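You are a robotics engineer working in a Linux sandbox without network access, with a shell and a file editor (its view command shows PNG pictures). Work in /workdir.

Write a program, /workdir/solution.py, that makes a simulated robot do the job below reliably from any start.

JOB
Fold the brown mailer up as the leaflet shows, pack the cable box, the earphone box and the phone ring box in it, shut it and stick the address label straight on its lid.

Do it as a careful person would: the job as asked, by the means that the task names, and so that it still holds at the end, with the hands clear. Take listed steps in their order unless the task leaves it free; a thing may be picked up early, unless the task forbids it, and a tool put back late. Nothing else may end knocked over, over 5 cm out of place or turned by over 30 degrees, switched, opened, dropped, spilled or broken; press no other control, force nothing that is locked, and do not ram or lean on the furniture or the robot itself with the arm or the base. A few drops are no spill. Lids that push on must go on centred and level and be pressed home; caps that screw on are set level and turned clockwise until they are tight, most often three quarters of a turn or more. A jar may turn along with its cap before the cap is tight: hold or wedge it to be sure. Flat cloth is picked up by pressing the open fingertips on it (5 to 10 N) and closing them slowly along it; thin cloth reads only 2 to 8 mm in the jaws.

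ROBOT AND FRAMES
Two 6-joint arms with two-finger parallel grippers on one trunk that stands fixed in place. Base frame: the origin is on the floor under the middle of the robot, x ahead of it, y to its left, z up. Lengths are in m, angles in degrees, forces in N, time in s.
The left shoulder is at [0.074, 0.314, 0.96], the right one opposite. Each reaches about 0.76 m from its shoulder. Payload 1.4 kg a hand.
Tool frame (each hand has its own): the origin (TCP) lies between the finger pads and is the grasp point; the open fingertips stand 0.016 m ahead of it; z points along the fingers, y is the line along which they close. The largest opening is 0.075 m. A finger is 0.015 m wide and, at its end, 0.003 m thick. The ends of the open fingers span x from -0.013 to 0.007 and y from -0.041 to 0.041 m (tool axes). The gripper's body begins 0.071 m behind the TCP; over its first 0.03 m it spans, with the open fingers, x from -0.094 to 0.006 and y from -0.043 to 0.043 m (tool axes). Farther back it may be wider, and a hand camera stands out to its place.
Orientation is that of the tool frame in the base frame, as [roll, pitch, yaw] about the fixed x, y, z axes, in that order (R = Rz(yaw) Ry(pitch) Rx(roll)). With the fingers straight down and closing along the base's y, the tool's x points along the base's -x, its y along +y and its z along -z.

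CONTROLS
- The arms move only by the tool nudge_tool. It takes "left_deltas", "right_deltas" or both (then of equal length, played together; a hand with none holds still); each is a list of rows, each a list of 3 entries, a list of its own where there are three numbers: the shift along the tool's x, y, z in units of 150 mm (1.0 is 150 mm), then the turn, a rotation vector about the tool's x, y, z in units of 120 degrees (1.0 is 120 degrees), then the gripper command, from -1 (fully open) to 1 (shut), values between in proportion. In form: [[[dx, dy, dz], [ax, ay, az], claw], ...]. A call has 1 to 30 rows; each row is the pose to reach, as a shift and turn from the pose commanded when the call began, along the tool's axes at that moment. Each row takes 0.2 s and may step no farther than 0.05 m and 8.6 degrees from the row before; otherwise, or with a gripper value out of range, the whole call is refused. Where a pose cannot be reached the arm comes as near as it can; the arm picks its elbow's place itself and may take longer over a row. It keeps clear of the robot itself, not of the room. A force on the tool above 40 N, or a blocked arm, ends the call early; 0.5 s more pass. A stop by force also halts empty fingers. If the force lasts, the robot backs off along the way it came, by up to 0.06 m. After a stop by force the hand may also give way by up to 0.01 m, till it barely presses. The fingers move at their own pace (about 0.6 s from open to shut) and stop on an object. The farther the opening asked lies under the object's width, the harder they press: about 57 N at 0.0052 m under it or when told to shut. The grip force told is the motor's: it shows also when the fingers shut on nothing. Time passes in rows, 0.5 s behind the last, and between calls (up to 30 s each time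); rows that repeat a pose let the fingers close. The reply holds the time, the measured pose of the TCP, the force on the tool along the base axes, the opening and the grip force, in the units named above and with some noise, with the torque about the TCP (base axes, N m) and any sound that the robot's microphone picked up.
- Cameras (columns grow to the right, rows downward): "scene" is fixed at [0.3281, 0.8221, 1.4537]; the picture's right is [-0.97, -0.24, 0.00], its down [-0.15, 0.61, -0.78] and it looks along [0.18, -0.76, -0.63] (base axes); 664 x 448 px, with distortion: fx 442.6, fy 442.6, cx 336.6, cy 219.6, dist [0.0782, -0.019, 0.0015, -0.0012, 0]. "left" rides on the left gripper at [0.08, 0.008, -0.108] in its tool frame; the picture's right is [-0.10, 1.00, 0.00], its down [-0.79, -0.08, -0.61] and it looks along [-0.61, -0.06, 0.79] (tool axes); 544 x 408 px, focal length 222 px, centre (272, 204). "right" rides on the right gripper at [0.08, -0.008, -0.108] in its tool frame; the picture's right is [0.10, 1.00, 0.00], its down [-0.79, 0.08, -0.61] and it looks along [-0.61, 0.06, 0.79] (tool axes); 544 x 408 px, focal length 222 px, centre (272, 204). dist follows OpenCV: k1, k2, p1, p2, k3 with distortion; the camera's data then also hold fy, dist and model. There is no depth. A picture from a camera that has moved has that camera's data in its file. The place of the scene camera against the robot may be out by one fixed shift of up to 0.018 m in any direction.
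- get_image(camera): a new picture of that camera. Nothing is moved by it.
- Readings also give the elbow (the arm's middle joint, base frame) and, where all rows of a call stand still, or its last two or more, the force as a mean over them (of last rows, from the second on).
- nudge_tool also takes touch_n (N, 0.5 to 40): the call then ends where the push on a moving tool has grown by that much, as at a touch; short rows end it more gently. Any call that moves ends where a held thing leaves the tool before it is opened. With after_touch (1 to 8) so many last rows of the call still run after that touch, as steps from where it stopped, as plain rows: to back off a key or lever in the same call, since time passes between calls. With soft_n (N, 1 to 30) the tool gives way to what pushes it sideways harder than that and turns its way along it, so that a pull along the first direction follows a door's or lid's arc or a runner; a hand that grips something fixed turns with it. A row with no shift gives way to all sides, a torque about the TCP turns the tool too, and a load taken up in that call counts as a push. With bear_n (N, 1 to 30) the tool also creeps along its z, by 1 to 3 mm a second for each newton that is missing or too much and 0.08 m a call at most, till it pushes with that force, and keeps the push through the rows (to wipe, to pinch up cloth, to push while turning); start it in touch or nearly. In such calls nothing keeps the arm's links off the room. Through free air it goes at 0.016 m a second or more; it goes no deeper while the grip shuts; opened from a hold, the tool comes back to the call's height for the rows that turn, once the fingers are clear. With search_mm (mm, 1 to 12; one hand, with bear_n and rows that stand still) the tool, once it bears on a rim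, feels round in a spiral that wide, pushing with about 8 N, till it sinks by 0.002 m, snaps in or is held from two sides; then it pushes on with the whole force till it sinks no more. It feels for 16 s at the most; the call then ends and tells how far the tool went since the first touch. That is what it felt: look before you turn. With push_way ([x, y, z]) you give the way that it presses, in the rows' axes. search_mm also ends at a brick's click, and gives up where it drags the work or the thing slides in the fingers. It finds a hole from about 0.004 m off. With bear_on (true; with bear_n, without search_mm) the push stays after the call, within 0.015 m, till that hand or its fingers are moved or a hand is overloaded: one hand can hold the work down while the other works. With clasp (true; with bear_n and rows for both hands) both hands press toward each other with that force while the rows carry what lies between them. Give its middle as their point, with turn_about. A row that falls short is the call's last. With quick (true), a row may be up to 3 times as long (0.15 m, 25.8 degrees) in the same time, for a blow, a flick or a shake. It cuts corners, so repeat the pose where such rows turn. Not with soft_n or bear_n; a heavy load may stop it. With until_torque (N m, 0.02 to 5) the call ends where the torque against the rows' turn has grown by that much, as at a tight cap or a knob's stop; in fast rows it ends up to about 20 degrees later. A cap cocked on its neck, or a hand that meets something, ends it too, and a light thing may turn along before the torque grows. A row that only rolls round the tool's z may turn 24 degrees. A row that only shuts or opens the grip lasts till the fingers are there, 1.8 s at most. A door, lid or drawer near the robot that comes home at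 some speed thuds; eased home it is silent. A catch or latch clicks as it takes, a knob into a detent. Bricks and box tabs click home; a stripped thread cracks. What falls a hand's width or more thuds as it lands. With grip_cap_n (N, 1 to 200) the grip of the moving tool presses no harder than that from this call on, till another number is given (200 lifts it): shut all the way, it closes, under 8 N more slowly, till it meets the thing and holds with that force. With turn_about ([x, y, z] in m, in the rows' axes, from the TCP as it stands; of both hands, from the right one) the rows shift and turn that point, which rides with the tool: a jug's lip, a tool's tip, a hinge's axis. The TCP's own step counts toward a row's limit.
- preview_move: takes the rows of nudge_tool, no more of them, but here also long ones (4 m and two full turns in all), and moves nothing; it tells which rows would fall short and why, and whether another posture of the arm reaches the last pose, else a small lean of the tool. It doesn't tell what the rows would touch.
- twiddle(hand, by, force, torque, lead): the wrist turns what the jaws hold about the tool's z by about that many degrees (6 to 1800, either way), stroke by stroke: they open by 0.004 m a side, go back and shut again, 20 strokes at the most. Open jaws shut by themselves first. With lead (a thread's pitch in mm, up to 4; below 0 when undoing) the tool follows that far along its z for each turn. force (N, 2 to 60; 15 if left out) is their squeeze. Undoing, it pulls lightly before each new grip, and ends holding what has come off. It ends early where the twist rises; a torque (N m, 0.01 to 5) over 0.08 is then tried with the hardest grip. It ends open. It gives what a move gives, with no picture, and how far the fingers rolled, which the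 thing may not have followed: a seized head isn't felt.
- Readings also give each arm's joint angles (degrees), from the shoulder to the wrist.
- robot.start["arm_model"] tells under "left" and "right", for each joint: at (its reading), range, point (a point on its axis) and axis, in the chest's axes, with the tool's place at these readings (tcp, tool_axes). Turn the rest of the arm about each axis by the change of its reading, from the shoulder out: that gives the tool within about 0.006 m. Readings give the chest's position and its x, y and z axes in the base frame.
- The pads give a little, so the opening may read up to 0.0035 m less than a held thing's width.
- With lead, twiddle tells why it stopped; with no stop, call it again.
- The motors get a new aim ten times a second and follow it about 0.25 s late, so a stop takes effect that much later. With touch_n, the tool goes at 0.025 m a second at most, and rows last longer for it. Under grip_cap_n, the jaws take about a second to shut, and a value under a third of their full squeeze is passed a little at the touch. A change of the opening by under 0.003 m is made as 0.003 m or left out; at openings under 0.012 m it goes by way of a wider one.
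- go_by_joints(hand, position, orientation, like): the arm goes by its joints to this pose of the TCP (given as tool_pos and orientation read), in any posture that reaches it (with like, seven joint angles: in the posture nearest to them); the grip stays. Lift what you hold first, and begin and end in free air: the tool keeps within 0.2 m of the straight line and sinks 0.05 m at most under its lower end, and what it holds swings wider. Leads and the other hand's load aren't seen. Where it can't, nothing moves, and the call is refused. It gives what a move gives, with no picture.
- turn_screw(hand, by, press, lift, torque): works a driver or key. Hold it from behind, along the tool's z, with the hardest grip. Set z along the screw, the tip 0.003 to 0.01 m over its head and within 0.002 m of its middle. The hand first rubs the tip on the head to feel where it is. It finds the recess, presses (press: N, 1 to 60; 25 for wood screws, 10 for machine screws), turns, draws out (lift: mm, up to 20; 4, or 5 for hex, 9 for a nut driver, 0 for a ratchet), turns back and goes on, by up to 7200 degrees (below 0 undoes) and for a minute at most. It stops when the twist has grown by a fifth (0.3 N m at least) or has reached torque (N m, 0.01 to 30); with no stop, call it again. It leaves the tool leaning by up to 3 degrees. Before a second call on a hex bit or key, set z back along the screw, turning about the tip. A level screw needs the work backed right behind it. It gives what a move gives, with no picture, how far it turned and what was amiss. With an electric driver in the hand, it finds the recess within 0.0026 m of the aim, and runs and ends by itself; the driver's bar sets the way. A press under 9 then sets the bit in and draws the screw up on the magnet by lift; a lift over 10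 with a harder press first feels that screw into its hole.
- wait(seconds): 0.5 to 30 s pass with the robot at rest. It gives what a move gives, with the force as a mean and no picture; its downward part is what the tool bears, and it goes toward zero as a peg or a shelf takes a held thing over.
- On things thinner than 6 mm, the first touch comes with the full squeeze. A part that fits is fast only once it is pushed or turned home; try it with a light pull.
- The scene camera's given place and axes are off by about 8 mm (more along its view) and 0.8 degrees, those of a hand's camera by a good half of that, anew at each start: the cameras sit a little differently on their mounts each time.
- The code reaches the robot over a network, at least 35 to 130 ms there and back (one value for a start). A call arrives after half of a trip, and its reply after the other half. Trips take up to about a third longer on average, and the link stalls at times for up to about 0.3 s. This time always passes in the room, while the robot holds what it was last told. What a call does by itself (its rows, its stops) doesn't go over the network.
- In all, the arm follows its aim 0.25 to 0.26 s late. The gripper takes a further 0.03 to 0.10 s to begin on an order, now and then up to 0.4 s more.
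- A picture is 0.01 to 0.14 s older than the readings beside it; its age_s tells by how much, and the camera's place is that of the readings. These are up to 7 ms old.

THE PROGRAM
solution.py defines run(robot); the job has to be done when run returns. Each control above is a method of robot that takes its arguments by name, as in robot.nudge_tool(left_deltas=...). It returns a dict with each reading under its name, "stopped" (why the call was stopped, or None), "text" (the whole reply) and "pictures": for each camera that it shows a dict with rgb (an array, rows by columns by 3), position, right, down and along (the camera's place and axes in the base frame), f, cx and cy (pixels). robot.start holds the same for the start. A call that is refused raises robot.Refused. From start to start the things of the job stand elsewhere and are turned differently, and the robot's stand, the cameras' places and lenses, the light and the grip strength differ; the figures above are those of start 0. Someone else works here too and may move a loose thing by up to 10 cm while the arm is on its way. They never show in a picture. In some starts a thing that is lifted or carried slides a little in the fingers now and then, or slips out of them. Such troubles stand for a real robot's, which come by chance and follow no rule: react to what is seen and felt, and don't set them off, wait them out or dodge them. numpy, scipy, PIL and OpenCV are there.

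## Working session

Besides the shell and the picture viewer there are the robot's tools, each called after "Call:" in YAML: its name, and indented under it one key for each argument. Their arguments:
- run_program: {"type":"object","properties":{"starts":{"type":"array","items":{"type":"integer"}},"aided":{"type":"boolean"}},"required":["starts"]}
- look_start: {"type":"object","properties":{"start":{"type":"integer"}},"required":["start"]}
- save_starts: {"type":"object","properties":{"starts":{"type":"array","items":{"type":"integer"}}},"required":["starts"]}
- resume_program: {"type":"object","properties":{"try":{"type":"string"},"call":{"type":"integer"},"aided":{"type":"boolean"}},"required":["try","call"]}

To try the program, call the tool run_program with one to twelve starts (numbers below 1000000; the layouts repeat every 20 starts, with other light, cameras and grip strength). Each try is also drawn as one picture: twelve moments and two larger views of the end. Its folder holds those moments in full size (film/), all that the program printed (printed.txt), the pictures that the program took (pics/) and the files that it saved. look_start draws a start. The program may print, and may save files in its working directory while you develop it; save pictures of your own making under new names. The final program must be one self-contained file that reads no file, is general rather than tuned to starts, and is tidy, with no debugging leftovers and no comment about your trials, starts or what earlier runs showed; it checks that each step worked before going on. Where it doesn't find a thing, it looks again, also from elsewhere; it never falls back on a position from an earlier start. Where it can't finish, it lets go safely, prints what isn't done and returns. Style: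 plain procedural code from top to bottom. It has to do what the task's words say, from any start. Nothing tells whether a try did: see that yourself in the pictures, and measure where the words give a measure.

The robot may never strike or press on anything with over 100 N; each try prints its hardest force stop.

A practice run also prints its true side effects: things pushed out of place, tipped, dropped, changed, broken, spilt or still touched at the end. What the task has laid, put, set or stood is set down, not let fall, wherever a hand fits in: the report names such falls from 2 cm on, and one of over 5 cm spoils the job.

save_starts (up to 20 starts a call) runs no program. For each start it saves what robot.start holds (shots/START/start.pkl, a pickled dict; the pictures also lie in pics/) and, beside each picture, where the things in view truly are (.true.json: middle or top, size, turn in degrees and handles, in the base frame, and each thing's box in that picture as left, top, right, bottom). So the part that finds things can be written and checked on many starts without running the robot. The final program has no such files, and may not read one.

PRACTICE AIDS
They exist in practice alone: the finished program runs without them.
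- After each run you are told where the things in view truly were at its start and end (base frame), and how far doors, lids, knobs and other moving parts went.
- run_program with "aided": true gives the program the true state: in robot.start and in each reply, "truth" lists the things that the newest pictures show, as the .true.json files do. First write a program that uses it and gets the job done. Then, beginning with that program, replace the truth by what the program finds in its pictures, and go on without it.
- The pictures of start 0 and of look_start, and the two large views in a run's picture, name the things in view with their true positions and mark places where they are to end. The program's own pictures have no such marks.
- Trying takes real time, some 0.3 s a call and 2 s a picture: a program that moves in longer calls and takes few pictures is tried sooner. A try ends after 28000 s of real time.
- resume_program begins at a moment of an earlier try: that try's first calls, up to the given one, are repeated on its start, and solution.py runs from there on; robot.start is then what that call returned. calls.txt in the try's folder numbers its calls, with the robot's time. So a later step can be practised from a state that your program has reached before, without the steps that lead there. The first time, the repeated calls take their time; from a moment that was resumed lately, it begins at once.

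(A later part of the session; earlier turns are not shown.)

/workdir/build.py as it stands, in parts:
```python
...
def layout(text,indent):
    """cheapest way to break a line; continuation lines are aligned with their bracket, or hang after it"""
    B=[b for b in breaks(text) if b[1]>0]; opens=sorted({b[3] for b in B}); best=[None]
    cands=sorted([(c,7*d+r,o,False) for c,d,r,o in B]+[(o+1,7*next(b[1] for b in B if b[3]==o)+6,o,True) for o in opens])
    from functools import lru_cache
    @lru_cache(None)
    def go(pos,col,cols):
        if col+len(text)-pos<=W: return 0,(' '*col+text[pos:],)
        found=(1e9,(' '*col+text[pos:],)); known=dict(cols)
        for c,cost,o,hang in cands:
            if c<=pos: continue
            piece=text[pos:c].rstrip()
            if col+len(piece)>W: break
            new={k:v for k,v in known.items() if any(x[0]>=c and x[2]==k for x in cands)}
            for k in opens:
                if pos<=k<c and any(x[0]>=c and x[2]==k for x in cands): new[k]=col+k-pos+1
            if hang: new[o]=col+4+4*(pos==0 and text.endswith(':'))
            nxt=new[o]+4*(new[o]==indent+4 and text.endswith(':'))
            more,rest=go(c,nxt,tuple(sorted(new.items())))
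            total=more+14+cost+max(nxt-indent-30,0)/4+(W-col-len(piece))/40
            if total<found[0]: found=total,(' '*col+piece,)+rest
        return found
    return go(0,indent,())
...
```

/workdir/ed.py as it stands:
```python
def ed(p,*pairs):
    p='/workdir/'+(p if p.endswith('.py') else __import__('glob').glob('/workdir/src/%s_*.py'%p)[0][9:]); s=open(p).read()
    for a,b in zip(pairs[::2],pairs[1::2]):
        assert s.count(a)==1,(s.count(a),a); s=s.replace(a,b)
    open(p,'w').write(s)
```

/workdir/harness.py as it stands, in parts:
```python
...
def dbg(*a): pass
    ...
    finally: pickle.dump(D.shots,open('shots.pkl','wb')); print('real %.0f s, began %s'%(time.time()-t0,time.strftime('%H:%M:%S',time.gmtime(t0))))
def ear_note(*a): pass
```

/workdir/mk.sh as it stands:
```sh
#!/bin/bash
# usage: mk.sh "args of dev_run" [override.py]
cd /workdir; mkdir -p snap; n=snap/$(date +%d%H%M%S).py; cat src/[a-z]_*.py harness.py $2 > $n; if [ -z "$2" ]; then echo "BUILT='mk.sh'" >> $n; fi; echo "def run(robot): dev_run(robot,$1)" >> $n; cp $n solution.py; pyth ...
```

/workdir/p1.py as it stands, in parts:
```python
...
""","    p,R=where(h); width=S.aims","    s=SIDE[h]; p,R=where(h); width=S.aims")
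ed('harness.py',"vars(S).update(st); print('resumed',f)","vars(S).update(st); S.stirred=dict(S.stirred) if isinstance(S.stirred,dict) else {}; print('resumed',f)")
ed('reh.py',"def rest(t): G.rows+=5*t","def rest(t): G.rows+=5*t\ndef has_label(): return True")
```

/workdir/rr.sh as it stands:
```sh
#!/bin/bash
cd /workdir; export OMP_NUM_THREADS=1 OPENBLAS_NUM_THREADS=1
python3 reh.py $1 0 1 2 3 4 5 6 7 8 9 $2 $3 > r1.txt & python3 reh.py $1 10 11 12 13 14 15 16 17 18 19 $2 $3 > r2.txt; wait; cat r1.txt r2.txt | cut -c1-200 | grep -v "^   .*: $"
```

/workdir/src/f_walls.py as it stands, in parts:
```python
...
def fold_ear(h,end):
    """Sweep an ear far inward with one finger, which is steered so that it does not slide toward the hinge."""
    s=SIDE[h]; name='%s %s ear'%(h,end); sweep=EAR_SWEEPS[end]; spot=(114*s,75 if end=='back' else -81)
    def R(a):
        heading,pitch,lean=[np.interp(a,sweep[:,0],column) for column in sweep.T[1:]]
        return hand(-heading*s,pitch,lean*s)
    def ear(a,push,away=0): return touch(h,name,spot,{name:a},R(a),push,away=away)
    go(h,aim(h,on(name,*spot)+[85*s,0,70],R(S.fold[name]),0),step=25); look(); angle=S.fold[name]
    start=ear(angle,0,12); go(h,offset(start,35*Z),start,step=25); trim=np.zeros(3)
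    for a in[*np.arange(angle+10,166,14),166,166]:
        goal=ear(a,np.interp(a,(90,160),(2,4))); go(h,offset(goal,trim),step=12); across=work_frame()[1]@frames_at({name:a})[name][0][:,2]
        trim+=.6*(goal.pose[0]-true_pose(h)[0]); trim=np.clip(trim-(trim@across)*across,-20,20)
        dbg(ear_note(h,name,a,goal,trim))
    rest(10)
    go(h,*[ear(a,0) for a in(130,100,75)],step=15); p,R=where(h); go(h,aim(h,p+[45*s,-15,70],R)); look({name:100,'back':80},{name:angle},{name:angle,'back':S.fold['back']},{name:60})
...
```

```bash
cd /workdir && python3 - <<'E'
from ed import ed
ed('f',"        dbg(ear_note(h,name,a,goal,trim))\n","")
ed('harness.py',"def ear_note(*a): pass\n","")
ed('build.py',"[(c,7*d+r,o,False) for c,d,r,o in B]+[(o+1,7*next(b[1] for b in B if b[3]==o)+6,o,True) for o in opens]","[(c,12*d-5+r,o,False) for c,d,r,o in B]+[(o+1,16*next(b[1] for b in B if b[3]==o)-3,o,True) for o in opens]")
E
python3 build.py /tmp/b.py; grep -n "ITEMS = " -A14 /tmp/b.py; timeout 500 ./rr.sh 3-13 2>&1 | cut -c1-220 | tail -45
```

```text
unused set() lines 2167 longest 120
1652:ITEMS = {'cable box': (blue_mask, (80, 40, 16), False, 0, (-38, 8), 34),
1653-         'earphone box': (white_mask, (62, 42, 17), True, 7, (23, 28), 42),
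1654-         'phone ring box': (orange_mask, (50, 40, 16), True, 3, (23, -11), 24)}
1655-
1656-
1657-def ready_box():
1658-    """Stand the box where it can be packed, far enough from the tray for the hand to work there."""
1659-
1660-    def hardest():
1661-        return [('left', aim('left', (23, y, 8), hand(0, pitch), width)) for y, pitch, width in (
1662-            (-14, 28, 56), (12, 42, 68))] + [('left', wall_grip('left', 50, back)) for back in (0, 75)]
1663-
1664-    centres, axes, halves = S.obstacles['tray']
1665-    shift_box(clear_place((385, 400), range(-80, 80, 10), (-90, -100, -110), {}, hardest,
1666-                          (centres, axes, halves + [70, 70, 250])))
0 t=490 roll_sideri [385 180 -90]: trunk r 10@seat_tabs:220
1 t=486 roll_sideri [385 150 -90]: trunk r 8@seat_tabs:220
2 t=485 fold_earsri [385 120 -90]: mailer-tray 3@carry:64
   crease_sideri [385 120 -90]: mailer-tray 3@crease_side:191
   roll_sideri [385 120 -90]: mailer-tray 3@roll_side:235, trunk r 6@seat_tabs:220
3 t=486 roll_sideri [385 120 -90]: trunk r 6@seat_tabs:220
4 t=480 roll_sideri [385  70 -90]: trunk r 3@seat_tabs:220
5 t=486 roll_sideri [385 130 -90]: trunk r 7@seat_tabs:220
6 t=483 push_flap [ 275   30 -100]: feeder r 7@push_flap:106
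   roll_sidele [ 385   10 -100]: trunk l 8@seat_tabs:220
   fold_earsri [385 170 -90]: leaflet r 1@fold_ear:170
   roll_sideri [385 170 -90]: trunk r 9@seat_tabs:220
7 t=483 roll_sideri [385 180 -90]: trunk r 10@seat_tabs:220
8 t=483 roll_sideri [385 180 -90]: trunk r 10@seat_tabs:220
9 t=482 roll_sideri [385  50 -90]: trunk r 2@seat_tabs:220
10 t=488 roll_sideri [385 180 -90]: trunk r 10@seat_tabs:220
11 t=485 roll_sideri [385 180 -90]: trunk r 10@seat_tabs:220
12 t=484 roll_sideri [385  90 -90]: trunk r 5@seat_tabs:220
13 t=488 roll_sideri [385 130 -90]: trunk r 7@seat_tabs:220
14 t=480 fold_earsle [ 385  -80 -100]: leaflet l -4@fold_ear:170
   fold_earsri [385 130 -90]: leaflet r 6@fold_ear:170
   roll_sideri [385 130 -90]: trunk r 7@seat_tabs:220
15 t=484 roll_sidele [ 385 -120 -100]: tray l 4@lift_side:197
   fold_earsri [385  40 -90]: mailer-tray 2@carry:64
   crease_sideri [385  40 -90]: mailer-tray 2@crease_side:191
   roll_sideri [385  40 -90]: mailer-tray 2@roll_side:235, trunk r 1@seat_tabs:220
16 t=486 roll_sideri [385 170 -90]: trunk r 9@seat_tabs:220
17 t=486 roll_sideri [385 160 -90]: trunk r 9@seat_tabs:220
18 t=481 fold_earsri [385 110 -90]: mailer-tray 4@carry:64
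   crease_sideri [385 110 -90]: mailer-tray 4@crease_side:191
   roll_sideri [385 110 -90]: mailer-tray 4@roll_side:235, trunk r 6@seat_tabs:220
19 t=486 roll_sideri [385 180 -90]: trunk r 10@seat_tabs:220
```

```bash
cd /workdir && ./mk.sh 99,True
```

```text
(no output)
```

Call:
run_program:
  starts: [207,209,200,216,301,304,305,306,308,310,317,318]
  aided: true

```text
start 207: the program ran to its end; ended at 861 s after 1004 calls; force stops 0; side effects: none; picture: runs/112_start207/film.png
truly, at the start (base frame, m): brown mailer middle [0.306, 0.012, 0.751], turned -93.0 degrees; cable box middle [0.475, 0.304, 0.762], turned -140.0 degrees; brown mailer inside top [0.31, 0.011, 0.753], turned -93.0 degrees; earphone box middle [0.428, 0.366, 0.762], turned -148.0 degrees; phone ring box middle [0.381, 0.428, 0.762], turned -137.0 degrees; address label middle [0.411, -0.315, 0.825], turned -90.0 degrees; brown mailer front wall middle [0.226, 0.015, 0.751], turned to 0.0 degrees (shut 90.0, open 0.0); brown mailer right front ear middle [0.223, -0.092, 0.751], turned to -0.0 degrees (shut 90.0, open 0.0); brown mailer right outer wall middle [0.301, -0.106, 0.751], turned to -0.0 degrees (shut 90.0, open 0.0); brown mailer left inner wall middle [0.314, 0.193, 0.751], turned to -0.0 degrees (shut 90.0, open 0.0); brown mailer back wall middle [0.387, 0.008, 0.751], turned to -0.0 degrees (shut 90.0, open 0.0); brown mailer right wall top middle [0.3, -0.138, 0.751], turned to -0.0 degrees (shut 90.0, open 0.0); brown mailer left front ear middle [0.232, 0.122, 0.751], turned to -0.0 degrees (shut 90.0, open 0.0); brown mailer left wall top middle [0.313, 0.161, 0.751], turned to -0.0 degrees (shut 90.0, open 0.0); brown mailer right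 back ear middle [0.381, -0.099, 0.751], turned to 0.0 degrees (shut 90.0, open 0.0); brown mailer left outer wall middle [0.312, 0.129, 0.751], turned to -0.0 degrees (shut 90.0, open 0.0)
truly, at the end (base frame, m): address label middle [0.399, 0.031, 0.809], turned -96.0 degrees; label feeder middle [0.455, -0.315, 0.787], turned -90.0 degrees; picking tray middle [0.43, 0.368, 0.757], turned -142.0 degrees; brown mailer left wall top middle [0.407, 0.131, 0.81], turned to 87.6 degrees (shut 90.0, open 0.0); brown mailer left outer wall middle [0.407, 0.134, 0.781], turned to 89.5 degrees (shut 90.0, open 0.0); brown mailer left inner wall middle [0.407, 0.127, 0.782], turned to 91.7 degrees (shut 90.0, open 0.0); brown mailer left lid wing middle [0.407, 0.118, 0.787], turned to 103.3 degrees (shut 90.0, open 0.0); brown mailer front wall middle [0.347, 0.051, 0.78], turned to 89.3 degrees (shut 90.0, open 0.0); brown mailer tuck flap middle [0.35, 0.051, 0.779], turned to 88.0 degrees (shut 90.0, open 0.0); brown mailer lid middle [0.399, 0.046, 0.807], turned to 91.5 degrees (shut 90.0, open 0.0); brown mailer right wall top middle [0.39, -0.039, 0.81], turned to 89.7 degrees (shut 90.0, open 0.0); brown mailer right outer wall middle [0.39, -0.042, 0.781], turned to 89.5 degrees (shut 90.0, open 0.0); brown mailer right inner wall middle [0.391, -0.035, 0.781], turned to 89.6 degrees (shut 90.0, open 0.0); brown mailer back wall middle [0.449, 0.041, 0.781], turned to 91.2 degrees (shut 90.0, open 0.0)
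truly, parts that move: brown mailer front wall turns from 90 (shut) to 0 (open) degrees: 0 at the start, -0.5 to 97.4 on the way, 89.3 at the end; brown mailer right front ear turns from 90 (shut) to 0 (open) degrees: -0 at the start, -1.4 to 172 on the way, 89.4 at the end; brown mailer right outer wall turns from 90 (shut) to 0 (open) degrees: -0 at the start, -0 to 90.5 on the way, 89.5 at the end; brown mailer left inner wall turns from 90 (shut) to 0 (open) degrees: -0 at the start, -0 to 106.4 on the way, 91.7 at the end; brown mailer back wall turns from 90 (shut) to 0 (open) degrees: -0 at the start, -0 to 162.1 on the way, 91.2 at the end; brown mailer right wall top turns from 90 (shut) to 0 (open) degrees: -0 at the start, -0 to 98.6 on the way, 89.7 at the end; brown mailer left front ear turns from 90 (shut) to 0 (open) degrees: -0 at the start, -0 to 172 on the way, 89.4 at the end; brown mailer left wall top turns from 90 (shut) to 0 (open) degrees: -0 at the start, -0.2 to 93.3 on the way, 87.6 at the end
real 2270 s, began 23:17:04

start 209: the program ran to its end; ended at 924 s after 984 calls; force stops 0; side effects: none; picture: runs/112_start209/film.png
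truly, at the start (base frame, m): brown mailer middle [0.324, -0.079, 0.751], turned -93.0 degrees; cable box middle [0.395, 0.192, 0.762], turned -175.0 degrees; brown mailer inside top [0.328, -0.079, 0.753], turned -93.0 degrees; earphone box middle [0.392, 0.27, 0.762], turned 177.0 degrees; phone ring box middle [0.39, 0.348, 0.762], turned -172.0 degrees; address label middle [0.411, -0.415, 0.825], turned -90.0 degrees; brown mailer right outer wall middle [0.317, -0.196, 0.751], turned to -0.0 degrees (shut 90.0, open 0.0); picking tray middle [0.392, 0.27, 0.757], turned -178.0 degrees; brown mailer front wall middle [0.244, -0.074, 0.751], turned to 0.0 degrees (shut 90.0, open 0.0); brown mailer back wall middle [0.404, -0.084, 0.751], turned to -0.0 degrees (shut 90.0, open 0.0); brown mailer left inner wall middle [0.334, 0.102, 0.751], turned to -0.0 degrees (shut 90.0, open 0.0); brown mailer right front ear middle [0.239, -0.182, 0.751], turned to -0.0 degrees (shut 90.0, open 0.0); brown mailer right back ear middle [0.397, -0.191, 0.751], turned to 0.0 degrees (shut 90.0, open 0.0); brown mailer right wall top middle [0.315, -0.229, 0.751], turned to -0.0 degrees (shut 90.0, open 0.0); brown mailer left wall top middle [0.332, 0.071, 0.751], turned to -0.0 degrees (shut 90.0, open 0.0); brown mailer right inner wall middle [0.313, -0.26, 0.751], turned to -0.0 degrees (shut 90.0, open 0.0)
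truly, at the end (base frame, m): brown mailer middle [0.413, 0.036, 0.751], turned -97.0 degrees; address label middle [0.416, 0.022, 0.809], turned -96.0 degrees; picking tray middle [0.392, 0.27, 0.757], turned -178.0 degrees; label feeder middle [0.455, -0.415, 0.787], turned -90.0 degrees; brown mailer left wall top middle [0.422, 0.12, 0.81], turned to 83.9 degrees (shut 90.0, open 0.0); brown mailer left outer wall middle [0.423, 0.124, 0.781], turned to 89.5 degrees (shut 90.0, open 0.0); brown mailer left inner wall middle [0.422, 0.117, 0.782], turned to 95.4 degrees (shut 90.0, open 0.0); brown mailer left lid wing middle [0.422, 0.107, 0.787], turned to 103.3 degrees (shut 90.0, open 0.0); brown mailer right wall top middle [0.403, -0.049, 0.81], turned to 89.5 degrees (shut 90.0, open 0.0); right drawer of the table middle [0.398, -0.39, 0.655], slid to 0.0 (shut 0.0, open 0.31); brown mailer right outer wall middle [0.402, -0.052, 0.781], turned to 89.5 degrees (shut 90.0, open 0.0); brown mailer front wall middle [0.361, 0.042, 0.78], turned to 89.3 degrees (shut 90.0, open 0.0); brown mailer right inner wall middle [0.403, -0.045, 0.781], turned to 89.8 degrees (shut 90.0, open 0.0); brown mailer lid middle [0.413, 0.036, 0.807], turned to 91.5 degrees (shut 90.0, open 0.0); left drawer of the table middle [0.398, 0.21, 0.655], slid to 0.0 (shut 0.0, open 0.31); brown mailer back wall middle [0.463, 0.03, 0.781], turned to 91.2 degrees (shut 90.0, open 0.0)
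truly, parts that move: brown mailer right outer wall turns from 90 (shut) to 0 (open) degrees: -0 at the start, -0 to 90.6 on the way, 89.5 at the end; brown mailer front wall turns from 90 (shut) to 0 (open) degrees: 0 at the start, 0 to 98 on the way, 89.3 at the end; brown mailer back wall turns from 90 (shut) to 0 (open) degrees: -0 at the start, -0 to 161.9 on the way, 91.2 at the end; brown mailer left inner wall turns from 90 (shut) to 0 (open) degrees: -0 at the start, -0 to 110.1 on the way, 95.4 at the end; brown mailer right front ear turns from 90 (shut) to 0 (open) degrees: -0 at the start, -1.3 to 172 on the way, 89.5 at the end; brown mailer right back ear turns from 90 (shut) to 0 (open) degrees: 0 at the start, -76.4 to 172 on the way, 89.5 at the end; brown mailer right wall top turns from 90 (shut) to 0 (open) degrees: -0 at the start, -0 to 98 on the way, 89.5 at the end; brown mailer left wall top turns from 90 (shut) to 0 (open) degrees: -0 at the start, -0.1 to 92.7 on the way, 83.9 at the end
real 2332 s, began 23:16:40

start 200: the program ran to its end; ended at 942 s after 1064 calls; force stops 0; side effects: none; picture: runs/112_start200/film.png
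truly, at the start (base frame, m): brown mailer middle [0.441, 0.009, 0.751], turned -123.0 degrees; cable box middle [0.463, 0.318, 0.762], turned 149.0 degrees; brown mailer inside top [0.445, 0.007, 0.753], turned -123.0 degrees; earphone box middle [0.507, 0.383, 0.762], turned 141.0 degrees; phone ring box middle [0.55, 0.448, 0.762], turned 152.0 degrees; address label middle [0.511, -0.315, 0.825], turned -90.0 degrees; brown mailer right front ear middle [0.317, -0.038, 0.751], turned to -0.0 degrees (shut 90.0, open 0.0); brown mailer right wall top middle [0.36, -0.117, 0.751], turned to -0.0 degrees (shut 90.0, open 0.0); brown mailer right inner wall middle [0.343, -0.143, 0.751], turned to 0.0 degrees (shut 90.0, open 0.0); brown mailer right outer wall middle [0.378, -0.09, 0.751], turned to -0.0 degrees (shut 90.0, open 0.0); brown mailer front wall middle [0.374, 0.052, 0.751], turned to 0.0 degrees (shut 90.0, open 0.0); brown mailer right back ear middle [0.45, -0.124, 0.751], turned to 0.0 degrees (shut 90.0, open 0.0); brown mailer back wall middle [0.509, -0.035, 0.751], turned to -0.0 degrees (shut 90.0, open 0.0); brown mailer left front ear middle [0.433, 0.142, 0.751], turned to -0.0 degrees (shut 90.0, open 0.0); brown mailer right lid wing middle [0.522, -0.16, 0.751], turned to 0.0 degrees (shut 90.0, open 0.0); brown mailer left outer wall middle [0.505, 0.108, 0.751], turned to -0.0 degrees (shut 90.0, open 0.0)
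truly, at the end (base frame, m): address label middle [0.413, 0.028, 0.809], turned -103.0 degrees; brown mailer left wall top middle [0.434, 0.125, 0.81], turned to 81.5 degrees (shut 90.0, open 0.0); brown mailer left outer wall middle [0.435, 0.128, 0.781], turned to 89.6 degrees (shut 90.0, open 0.0); brown mailer left inner wall middle [0.433, 0.121, 0.782], turned to 97.7 degrees (shut 90.0, open 0.0); brown mailer left lid wing middle [0.432, 0.112, 0.787], turned to 103.3 degrees (shut 90.0, open 0.0); picking tray middle [0.507, 0.384, 0.757], turned 146.0 degrees; label feeder middle [0.555, -0.315, 0.787], turned -90.0 degrees; brown mailer front wall middle [0.365, 0.053, 0.78], turned to 89.3 degrees (shut 90.0, open 0.0); brown mailer right wall top middle [0.397, -0.042, 0.81], turned to 89.4 degrees (shut 90.0, open 0.0); brown mailer lid middle [0.416, 0.041, 0.807], turned to 91.5 degrees (shut 90.0, open 0.0); brown mailer right outer wall middle [0.396, -0.045, 0.781], turned to 89.5 degrees (shut 90.0, open 0.0); brown mailer right inner wall middle [0.398, -0.038, 0.781], turned to 89.9 degrees (shut 90.0, open 0.0); left drawer of the table middle [0.498, 0.31, 0.655], slid to 0.0 (shut 0.0, open 0.31); right drawer of the table middle [0.498, -0.29, 0.655], slid to 0.0 (shut 0.0, open 0.31); brown mailer back wall middle [0.465, 0.03, 0.781], turned to 91.2 degrees (shut 90.0, open 0.0)
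truly, parts that move: brown mailer right front ear turns from 90 (shut) to 0 (open) degrees: -0 at the start, -1.5 to 172 on the way, 89.5 at the end; brown mailer right wall top turns from 90 (shut) to 0 (open) degrees: -0 at the start, -0 to 98.9 on the way, 89.4 at the end; brown mailer right inner wall turns from 90 (shut) to 0 (open) degrees: 0 at the start, 0 to 107.7 on the way, 89.9 at the end; brown mailer right outer wall turns from 90 (shut) to 0 (open) degrees: -0 at the start, -0 to 90.6 on the way, 89.5 at the end; brown mailer front wall turns from 90 (shut) to 0 (open) degrees: 0 at the start, 0 to 97 on the way, 89.3 at the end; brown mailer right back ear turns from 90 (shut) to 0 (open) degrees: 0 at the start, -77.1 to 172 on the way, 89.4 at the end; brown mailer back wall turns from 90 (shut) to 0 (open) degrees: -0 at the start, -0 to 162.1 on the way, 91.2 at the end; brown mailer left front ear turns from 90 (shut) to 0 (open) degrees: -0 at the start, -0 to 172 on the way, 89.4 at the end
real 2417 s, began 23:16:18

start 216: the program ran to its end; ended at 887 s after 1040 calls; force stops 0; side effects: none; picture: runs/112_start216/film.png
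truly, at the start (base frame, m): brown mailer middle [0.361, -0.014, 0.751], turned -67.0 degrees; cable box middle [0.418, 0.333, 0.762], turned 79.0 degrees; brown mailer inside top [0.364, -0.013, 0.753], turned -67.0 degrees; earphone box middle [0.494, 0.314, 0.762], turned 71.0 degrees; phone ring box middle [0.57, 0.296, 0.762], turned 82.0 degrees; address label middle [0.454, -0.407, 0.825], turned -103.0 degrees; label feeder middle [0.497, -0.417, 0.787], turned -103.0 degrees; brown mailer right front ear middle [0.331, -0.144, 0.751], turned to -0.0 degrees (shut 90.0, open 0.0); brown mailer right inner wall middle [0.433, -0.181, 0.751], turned to -0.0 degrees (shut 90.0, open 0.0); right drawer of the table middle [0.448, -0.34, 0.655], slid to 0.0 (shut 0.0, open 0.31); picking tray middle [0.494, 0.314, 0.757], turned 76.0 degrees; brown mailer right wall top middle [0.42, -0.152, 0.751], turned to -0.0 degrees (shut 90.0, open 0.0); brown mailer right outer wall middle [0.407, -0.122, 0.751], turned to -0.0 degrees (shut 90.0, open 0.0); brown mailer left inner wall middle [0.289, 0.152, 0.751], turned to -0.0 degrees (shut 90.0, open 0.0); brown mailer left wall top middle [0.301, 0.123, 0.751], turned to -0.0 degrees (shut 90.0, open 0.0); left drawer of the table middle [0.448, 0.26, 0.655], slid to 0.0 (shut 0.0, open 0.31)
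truly, at the end (base frame, m): brown mailer middle [0.411, 0.016, 0.751], turned -106.0 degrees; address label middle [0.409, 0.002, 0.809], turned -109.0 degrees; picking tray middle [0.494, 0.314, 0.757], turned 76.0 degrees; brown mailer left wall top middle [0.435, 0.098, 0.81], turned to 81.1 degrees (shut 90.0, open 0.0); label feeder middle [0.497, -0.417, 0.787], turned -103.0 degrees; brown mailer left outer wall middle [0.436, 0.101, 0.781], turned to 89.6 degrees (shut 90.0, open 0.0); brown mailer left inner wall middle [0.434, 0.094, 0.782], turned to 98.1 degrees (shut 90.0, open 0.0); brown mailer left lid wing middle [0.432, 0.085, 0.787], turned to 103.3 degrees (shut 90.0, open 0.0); brown mailer right wall top middle [0.388, -0.066, 0.81], turned to 89.3 degrees (shut 90.0, open 0.0); brown mailer right outer wall middle [0.387, -0.069, 0.781], turned to 89.5 degrees (shut 90.0, open 0.0); brown mailer front wall middle [0.361, 0.03, 0.78], turned to 89.3 degrees (shut 90.0, open 0.0); brown mailer right inner wall middle [0.389, -0.063, 0.781], turned to 90.0 degrees (shut 90.0, open 0.0); brown mailer lid middle [0.412, 0.016, 0.807], turned to 91.5 degrees (shut 90.0, open 0.0); right drawer of the table middle [0.448, -0.34, 0.655], slid to 0.0 (shut 0.0, open 0.31); brown mailer back wall middle [0.46, 0.002, 0.781], turned to 91.2 degrees (shut 90.0, open 0.0)
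truly, parts that move: brown mailer right front ear turns from 90 (shut) to 0 (open) degrees: -0 at the start, -1.5 to 171.5 on the way, 89.4 at the end; brown mailer right inner wall turns from 90 (shut) to 0 (open) degrees: -0 at the start, -0 to 102.2 on the way, 90 at the end; right drawer of the table slides from 0 (shut) to 310 (open) mm: 0 at the start, 0 to 0 on the way, 0 at the end; brown mailer right wall top turns from 90 (shut) to 0 (open) degrees: -0 at the start, -0 to 98.8 on the way, 89.3 at the end; brown mailer right outer wall turns from 90 (shut) to 0 (open) degrees: -0 at the start, -0 to 90.6 on the way, 89.5 at the end; brown mailer left inner wall turns from 90 (shut) to 0 (open) degrees: -0 at the start, -0 to 107.1 on the way, 98.1 at the end; brown mailer left wall top turns from 90 (shut) to 0 (open) degrees: -0 at the start, -0.2 to 84.2 on the way, 81.1 at the end; left drawer of the table slides from 0 (shut) to 310 (open) mm: 0 at the start, 0 to 0 on the way, 0 at the end
real 2240 s, began 23:16:40

start 301: the program ran to its end; ended at 964 s after 1052 calls; force stops 0; side effects: none; picture: runs/112_start301/film.png
truly, at the start (base frame, m): brown mailer middle [0.418, 0.043, 0.751], turned -58.0 degrees; cable box middle [0.438, 0.452, 0.762], turned -22.0 degrees; brown mailer inside top [0.422, 0.045, 0.753], turned -58.0 degrees; earphone box middle [0.406, 0.381, 0.762], turned -30.0 degrees; phone ring box middle [0.373, 0.31, 0.762], turned -19.0 degrees; address label middle [0.454, -0.355, 0.825], turned -88.0 degrees; brown mailer left inner wall middle [0.323, 0.197, 0.751], turned to -0.0 degrees (shut 90.0, open 0.0); label feeder middle [0.498, -0.354, 0.787], turned -88.0 degrees; brown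 mailer left wall top middle [0.339, 0.17, 0.751], turned to -0.0 degrees (shut 90.0, open 0.0); brown mailer left outer wall middle [0.356, 0.143, 0.751], turned to -0.0 degrees (shut 90.0, open 0.0); picking tray middle [0.406, 0.381, 0.757], turned -25.0 degrees; brown mailer left back ear middle [0.429, 0.176, 0.751], turned to 0.0 degrees (shut 90.0, open 0.0); brown mailer left front ear middle [0.294, 0.092, 0.751], turned to -0.0 degrees (shut 90.0, open 0.0); brown mailer left lid wing middle [0.502, 0.21, 0.751], turned to 0.0 degrees (shut 90.0, open 0.0); right drawer of the table middle [0.448, -0.29, 0.655], slid to 0.0 (shut 0.0, open 0.31); brown mailer back wall middle [0.487, 0.085, 0.751], turned to -0.0 degrees (shut 90.0, open 0.0)
truly, at the end (base frame, m): address label middle [0.408, 0.013, 0.809], turned -97.0 degrees; picking tray middle [0.406, 0.381, 0.757], turned -25.0 degrees; label feeder middle [0.498, -0.354, 0.787], turned -88.0 degrees; brown mailer left wall top middle [0.411, 0.116, 0.81], turned to 88.1 degrees (shut 90.0, open 0.0); brown mailer left outer wall middle [0.411, 0.119, 0.781], turned to 89.5 degrees (shut 90.0, open 0.0); brown mailer left inner wall middle [0.411, 0.112, 0.782], turned to 91.2 degrees (shut 90.0, open 0.0); brown mailer left lid wing middle [0.411, 0.103, 0.787], turned to 103.3 degrees (shut 90.0, open 0.0); brown mailer right wall top middle [0.4, -0.054, 0.81], turned to 90.2 degrees (shut 90.0, open 0.0); brown mailer right outer wall middle [0.399, -0.057, 0.781], turned to 89.5 degrees (shut 90.0, open 0.0); brown mailer right inner wall middle [0.4, -0.05, 0.781], turned to 89.1 degrees (shut 90.0, open 0.0); brown mailer front wall middle [0.354, 0.034, 0.78], turned to 89.3 degrees (shut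 90.0, open 0.0); brown mailer lid middle [0.406, 0.031, 0.807], turned to 91.5 degrees (shut 90.0, open 0.0); right drawer of the table middle [0.448, -0.29, 0.655], slid to 0.0 (shut 0.0, open 0.31); left drawer of the table middle [0.448, 0.31, 0.655], slid to 0.0 (shut 0.0, open 0.31); brown mailer back wall middle [0.456, 0.028, 0.781], turned to 91.2 degrees (shut 90.0, open 0.0)
truly, parts that move: brown mailer left inner wall turns from 90 (shut) to 0 (open) degrees: -0 at the start, -0 to 109.5 on the way, 91.2 at the end; brown mailer left wall top turns from 90 (shut) to 0 (open) degrees: -0 at the start, -0.1 to 90.4 on the way, 88.1 at the end; brown mailer left outer wall turns from 90 (shut) to 0 (open) degrees: -0 at the start, -5.1 to 90.8 on the way, 89.5 at the end; brown mailer left back ear turns from 90 (shut) to 0 (open) degrees: 0 at the start, -77.2 to 172 on the way, 89.5 at the end; brown mailer left front ear turns from 90 (shut) to 0 (open) degrees: -0 at the start, -0 to 172 on the way, 89.4 at the end; brown mailer left lid wing turns from 90 (shut) to 0 (open) degrees: 0 at the start, 0 to 172 on the way, 103.3 at the end; right drawer of the table slides from 0 (shut) to 310 (open) mm: 0 at the start, 0 to 0 on the way, 0 at the end; brown mailer back wall turns from 90 (shut) to 0 (open) degrees: -0 at the start, -0 to 162.1 on the way, 91.2 at the end
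real 2570 s, began 23:16:18

start 304: the program ran to its end; ended at 937 s after 1042 calls; force stops 0; side effects: none; picture: runs/112_start304/film.png
truly, at the start (base frame, m): brown mailer middle [0.274, -0.079, 0.751], turned -81.0 degrees; cable box middle [0.29, 0.231, 0.762], turned 160.0 degrees; brown mailer inside top [0.278, -0.079, 0.753], turned -81.0 degrees; earphone box middle [0.321, 0.303, 0.762], turned 152.0 degrees; phone ring box middle [0.352, 0.375, 0.762], turned 163.0 degrees; address label middle [0.361, -0.415, 0.825], turned -90.0 degrees; brown mailer left inner wall middle [0.245, 0.1, 0.751], turned to -0.0 degrees (shut 90.0, open 0.0); brown mailer left wall top middle [0.25, 0.068, 0.751], turned to -0.0 degrees (shut 90.0, open 0.0); brown mailer left back ear middle [0.335, 0.039, 0.751], turned to 0.0 degrees (shut 90.0, open 0.0); brown mailer left outer wall middle [0.255, 0.037, 0.751], turned to -0.0 degrees (shut 90.0, open 0.0); brown mailer left lid wing middle [0.416, 0.043, 0.751], turned to 0.0 degrees (shut 90.0, open 0.0); picking tray middle [0.321, 0.303, 0.757], turned 157.0 degrees; brown mailer front wall middle [0.195, -0.092, 0.751], turned to 0.0 degrees (shut 90.0, open 0.0); brown mailer back wall middle [0.353, -0.067, 0.751], turned to -0.0 degrees (shut 90.0, open 0.0); brown mailer left front ear middle [0.179, 0.014, 0.751], turned to -0.0 degrees (shut 90.0, open 0.0); brown mailer right outer wall middle [0.292, -0.196, 0.751], turned to -0.0 degrees (shut 90.0, open 0.0)
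truly, at the end (base frame, m): address label middle [0.396, 0.045, 0.809], turned -96.0 degrees; picking tray middle [0.321, 0.303, 0.757], turned 157.0 degrees; label feeder middle [0.405, -0.415, 0.787], turned -90.0 degrees; brown mailer left wall top middle [0.406, 0.142, 0.81], turned to 83.8 degrees (shut 90.0, open 0.0); brown mailer left outer wall middle [0.406, 0.145, 0.781], turned to 89.6 degrees (shut 90.0, open 0.0); brown mailer left inner wall middle [0.406, 0.138, 0.782], turned to 95.5 degrees (shut 90.0, open 0.0); brown mailer left lid wing middle [0.406, 0.129, 0.787], turned to 103.3 degrees (shut 90.0, open 0.0); brown mailer front wall middle [0.344, 0.064, 0.78], turned to 89.3 degrees (shut 90.0, open 0.0); brown mailer lid middle [0.396, 0.058, 0.807], turned to 91.5 degrees (shut 90.0, open 0.0); brown mailer right wall top middle [0.385, -0.027, 0.81], turned to 85.8 degrees (shut 90.0, open 0.0); brown mailer right outer wall middle [0.384, -0.03, 0.781], turned to 89.5 degrees (shut 90.0, open 0.0); brown mailer right inner wall middle [0.385, -0.023, 0.782], turned to 93.5 degrees (shut 90.0, open 0.0); brown mailer back wall middle [0.446, 0.051, 0.781], turned to 91.2 degrees (shut 90.0, open 0.0)
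truly, parts that move: brown mailer left inner wall turns from 90 (shut) to 0 (open) degrees: -0 at the start, -0 to 107.4 on the way, 95.5 at the end; brown mailer left wall top turns from 90 (shut) to 0 (open) degrees: -0 at the start, -0.2 to 85.3 on the way, 83.8 at the end; brown mailer left back ear turns from 90 (shut) to 0 (open) degrees: 0 at the start, -76.9 to 172 on the way, 89.5 at the end; brown mailer left outer wall turns from 90 (shut) to 0 (open) degrees: -0 at the start, -2.3 to 90.6 on the way, 89.6 at the end; brown mailer left lid wing turns from 90 (shut) to 0 (open) degrees: 0 at the start, 0 to 172 on the way, 103.3 at the end; brown mailer front wall turns from 90 (shut) to 0 (open) degrees: 0 at the start, -1.7 to 98 on the way, 89.3 at the end; brown mailer back wall turns from 90 (shut) to 0 (open) degrees: -0 at the start, -0 to 162 on the way, 91.2 at the end; brown mailer left front ear turns from 90 (shut) to 0 (open) degrees: -0 at the start, -0 to 172 on the way, 89.4 at the end
real 2555 s, began 23:17:08

start 305: the program ran to its end; ended at 903 s after 1025 calls; force stops 0; side effects: none; picture: runs/112_start305/film.png
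truly, at the start (base frame, m): brown mailer middle [0.36, -0.032, 0.751], turned -121.0 degrees; cable box middle [0.485, 0.415, 0.762], turned -43.0 degrees; brown mailer inside top [0.364, -0.034, 0.753], turned -121.0 degrees; earphone box middle [0.429, 0.361, 0.762], turned -51.0 degrees; phone ring box middle [0.373, 0.306, 0.762], turned -40.0 degrees; address label middle [0.408, -0.407, 0.825], turned -89.0 degrees; brown mailer front wall middle [0.292, 0.01, 0.751], turned to 0.0 degrees (shut 90.0, open 0.0); brown mailer right front ear middle [0.237, -0.082, 0.751], turned to -0.0 degrees (shut 90.0, open 0.0); brown mailer right outer wall middle [0.299, -0.132, 0.751], turned to -0.0 degrees (shut 90.0, open 0.0); picking tray middle [0.429, 0.361, 0.757], turned -46.0 degrees; brown mailer right wall top middle [0.283, -0.16, 0.751], turned to -0.0 degrees (shut 90.0, open 0.0); brown mailer right inner wall middle [0.266, -0.187, 0.751], turned to -0.0 degrees (shut 90.0, open 0.0); brown mailer left front ear middle [0.349, 0.101, 0.751], turned to -0.0 degrees (shut 90.0, open 0.0); brown mailer right back ear middle [0.372, -0.165, 0.751], turned to 0.0 degrees (shut 90.0, open 0.0); brown mailer back wall middle [0.429, -0.074, 0.751], turned to -0.0 degrees (shut 90.0, open 0.0); brown mailer left inner wall middle [0.455, 0.123, 0.751], turned to -0.0 degrees (shut 90.0, open 0.0)
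truly, at the end (base frame, m): address label middle [0.408, -0.407, 0.825], turned -89.0 degrees; label feeder middle [0.452, -0.406, 0.787], turned -89.0 degrees; picking tray middle [0.429, 0.361, 0.757], turned -46.0 degrees; brown mailer left wall top middle [0.431, 0.103, 0.81], turned to 87.4 degrees (shut 90.0, open 0.0); brown mailer left outer wall middle [0.431, 0.106, 0.781], turned to 89.5 degrees (shut 90.0, open 0.0); brown mailer right wall top middle [0.392, -0.063, 0.81], turned to 90.4 degrees (shut 90.0, open 0.0); brown mailer left inner wall middle [0.43, 0.1, 0.782], turned to 91.9 degrees (shut 90.0, open 0.0); brown mailer right outer wall middle [0.391, -0.066, 0.781], turned to 89.5 degrees (shut 90.0, open 0.0); brown mailer right inner wall middle [0.393, -0.059, 0.781], turned to 88.9 degrees (shut 90.0, open 0.0); brown mailer front wall middle [0.361, 0.032, 0.78], turned to 89.3 degrees (shut 90.0, open 0.0); brown mailer lid middle [0.412, 0.02, 0.807], turned to 91.5 degrees (shut 90.0, open 0.0)
truly, parts that move: brown mailer front wall turns from 90 (shut) to 0 (open) degrees: 0 at the start, -0.3 to 97.4 on the way, 89.3 at the end; brown mailer right front ear turns from 90 (shut) to 0 (open) degrees: -0 at the start, -1.4 to 172 on the way, 89.5 at the end; brown mailer right outer wall turns from 90 (shut) to 0 (open) degrees: -0 at the start, -0 to 90.4 on the way, 89.5 at the end; brown mailer right wall top turns from 90 (shut) to 0 (open) degrees: -0 at the start, -0 to 98.5 on the way, 90.4 at the end; brown mailer right inner wall turns from 90 (shut) to 0 (open) degrees: -0 at the start, -0 to 108.9 on the way, 88.9 at the end; brown mailer left front ear turns from 90 (shut) to 0 (open) degrees: -0 at the start, -0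 to 172 on the way, 89.4 at the end; brown mailer right back ear turns from 90 (shut) to 0 (open) degrees: 0 at the start, -77.6 to 172 on the way, 89.4 at the end; brown mailer back wall turns from 90 (shut) to 0 (open) degrees: -0 at the start, -0 to 162.2 on the way, 91.2 at the end
TROUBLE 23 stick_label did not work ['attempt']
real 2316 s, began 23:16:18

start 306: the program ran to its end; ended at 871 s after 1000 calls; force stops 0; side effects: none; picture: runs/112_start306/film.png
truly, at the start (base frame, m): brown mailer middle [0.303, 0.051, 0.751], turned -109.0 degrees; cable box middle [0.338, 0.469, 0.762], turned 7.0 degrees; brown mailer inside top [0.306, 0.05, 0.753], turned -109.0 degrees; earphone box middle [0.343, 0.391, 0.762], turned -1.0 degrees; phone ring box middle [0.349, 0.313, 0.762], turned 10.0 degrees; address label middle [0.361, -0.315, 0.825], turned -90.0 degrees; brown mailer left inner wall middle [0.363, 0.222, 0.751], turned to -0.0 degrees (shut 90.0, open 0.0); brown mailer left front ear middle [0.264, 0.179, 0.751], turned to -0.0 degrees (shut 90.0, open 0.0); brown mailer left wall top middle [0.353, 0.192, 0.751], turned to -0.0 degrees (shut 90.0, open 0.0); brown mailer right outer wall middle [0.263, -0.06, 0.751], turned to -0.0 degrees (shut 90.0, open 0.0); brown mailer left outer wall middle [0.342, 0.162, 0.751], turned to -0.0 degrees (shut 90.0, open 0.0); picking tray middle [0.343, 0.391, 0.757], turned 4.0 degrees; brown mailer right wall top middle [0.253, -0.09, 0.751], turned to -0.0 degrees (shut 90.0, open 0.0); brown mailer right front ear middle [0.192, -0.024, 0.751], turned to -0.0 degrees (shut 90.0, open 0.0); brown mailer right back ear middle [0.341, -0.076, 0.751], turned to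 0.0 degrees (shut 90.0, open 0.0); brown mailer right inner wall middle [0.242, -0.12, 0.751], turned to -0.0 degrees (shut 90.0, open 0.0)
truly, at the end (base frame, m): address label middle [0.415, 0.027, 0.809], turned -90.0 degrees; label feeder middle [0.405, -0.315, 0.787], turned -90.0 degrees; picking tray middle [0.343, 0.391, 0.757], turned 4.0 degrees; brown mailer left wall top middle [0.419, 0.128, 0.81], turned to 87.2 degrees (shut 90.0, open 0.0); brown mailer left outer wall middle [0.419, 0.131, 0.781], turned to 89.5 degrees (shut 90.0, open 0.0); brown mailer left inner wall middle [0.419, 0.124, 0.782], turned to 92.1 degrees (shut 90.0, open 0.0); brown mailer left lid wing middle [0.419, 0.115, 0.787], turned to 103.3 degrees (shut 90.0, open 0.0); brown mailer front wall middle [0.362, 0.046, 0.78], turned to 89.3 degrees (shut 90.0, open 0.0); brown mailer lid middle [0.414, 0.043, 0.807], turned to 91.5 degrees (shut 90.0, open 0.0); brown mailer right wall top middle [0.409, -0.042, 0.81], turned to 89.0 degrees (shut 90.0, open 0.0); brown mailer right outer wall middle [0.409, -0.045, 0.781], turned to 89.5 degrees (shut 90.0, open 0.0); brown mailer right inner wall middle [0.409, -0.038, 0.781], turned to 90.3 degrees (shut 90.0, open 0.0); brown mailer back wall middle [0.465, 0.04, 0.781], turned to 91.2 degrees (shut 90.0, open 0.0); square parcel middle [0.666, 0.355, 0.77], turned -96.0 degrees
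truly, parts that move: brown mailer left inner wall turns from 90 (shut) to 0 (open) degrees: -0 at the start, -0 to 104.8 on the way, 92.1 at the end; brown mailer left front ear turns from 90 (shut) to 0 (open) degrees: -0 at the start, -0 to 172 on the way, 89.4 at the end; brown mailer left wall top turns from 90 (shut) to 0 (open) degrees: -0 at the start, -0.2 to 92.6 on the way, 87.2 at the end; brown mailer right outer wall turns from 90 (shut) to 0 (open) degrees: -0 at the start, -0 to 90.8 on the way, 89.5 at the end; brown mailer left outer wall turns from 90 (shut) to 0 (open) degrees: -0 at the start, -1 to 90.8 on the way, 89.5 at the end; brown mailer right wall top turns from 90 (shut) to 0 (open) degrees: -0 at the start, -0 to 98.7 on the way, 89 at the end; brown mailer right front ear turns from 90 (shut) to 0 (open) degrees: -0 at the start, -1.5 to 172 on the way, 89.5 at the end; brown mailer right back ear turns from 90 (shut) to 0 (open) degrees: 0 at the start, -77.5 to 172 on the way, 89.4 at the end
real 2244 s, began 23:17:07

start 308: the program ran to its end; ended at 952 s after 1004 calls; force stops 0; side effects: none; picture: runs/112_start308/film.png
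truly, at the start (base frame, m): brown mailer middle [0.29, 0.091, 0.751], turned -91.0 degrees; cable box middle [0.415, 0.383, 0.762], turned 149.0 degrees; brown mailer inside top [0.294, 0.091, 0.753], turned -91.0 degrees; earphone box middle [0.458, 0.447, 0.762], turned 141.0 degrees; phone ring box middle [0.502, 0.512, 0.762], turned 152.0 degrees; address label middle [0.411, -0.265, 0.825], turned -90.0 degrees; brown mailer right outer wall middle [0.288, -0.027, 0.751], turned to -0.0 degrees (shut 90.0, open 0.0); brown mailer right front ear middle [0.21, -0.016, 0.751], turned to -0.0 degrees (shut 90.0, open 0.0); brown mailer right wall top middle [0.288, -0.059, 0.751], turned to -0.0 degrees (shut 90.0, open 0.0); brown mailer front wall middle [0.21, 0.092, 0.751], turned to -0.0 degrees (shut 90.0, open 0.0); brown mailer right back ear middle [0.368, -0.018, 0.751], turned to 0.0 degrees (shut 90.0, open 0.0); brown mailer right inner wall middle [0.288, -0.091, 0.751], turned to -0.0 degrees (shut 90.0, open 0.0); brown mailer back wall middle [0.371, 0.09, 0.751], turned to -0.0 degrees (shut 90.0, open 0.0); brown mailer right lid wing middle [0.448, -0.009, 0.751], turned to 0.0 degrees (shut 90.0, open 0.0); brown mailer left front ear middle [0.212, 0.199, 0.751], turned to -0.0 degrees (shut 90.0, open 0.0); brown mailer lid middle [0.449, 0.089, 0.751], turned to -0.0 degrees (shut 90.0, open 0.0)
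truly, at the end (base frame, m): brown mailer middle [0.416, 0.06, 0.751], turned -96.0 degrees; address label middle [0.416, 0.043, 0.809], turned -96.0 degrees; brown mailer left wall top middle [0.425, 0.145, 0.81], turned to 84.8 degrees (shut 90.0, open 0.0); label feeder middle [0.455, -0.265, 0.787], turned -90.0 degrees; brown mailer left outer wall middle [0.425, 0.148, 0.781], turned to 89.5 degrees (shut 90.0, open 0.0); brown mailer left inner wall middle [0.424, 0.141, 0.782], turned to 94.4 degrees (shut 90.0, open 0.0); brown mailer left lid wing middle [0.424, 0.131, 0.787], turned to 103.3 degrees (shut 90.0, open 0.0); picking tray middle [0.458, 0.447, 0.757], turned 146.0 degrees; brown mailer front wall middle [0.364, 0.065, 0.78], turned to 89.3 degrees (shut 90.0, open 0.0); brown mailer lid middle [0.416, 0.06, 0.807], turned to 91.5 degrees (shut 90.0, open 0.0); brown mailer back wall middle [0.466, 0.054, 0.781], turned to 91.2 degrees (shut 90.0, open 0.0); brown mailer right wall top middle [0.407, -0.025, 0.81], turned to 88.0 degrees (shut 90.0, open 0.0); brown mailer right outer wall middle [0.406, -0.028, 0.781], turned to 89.5 degrees (shut 90.0, open 0.0); brown mailer right inner wall middle [0.407, -0.021, 0.782], turned to 91.2 degrees (shut 90.0, open 0.0)
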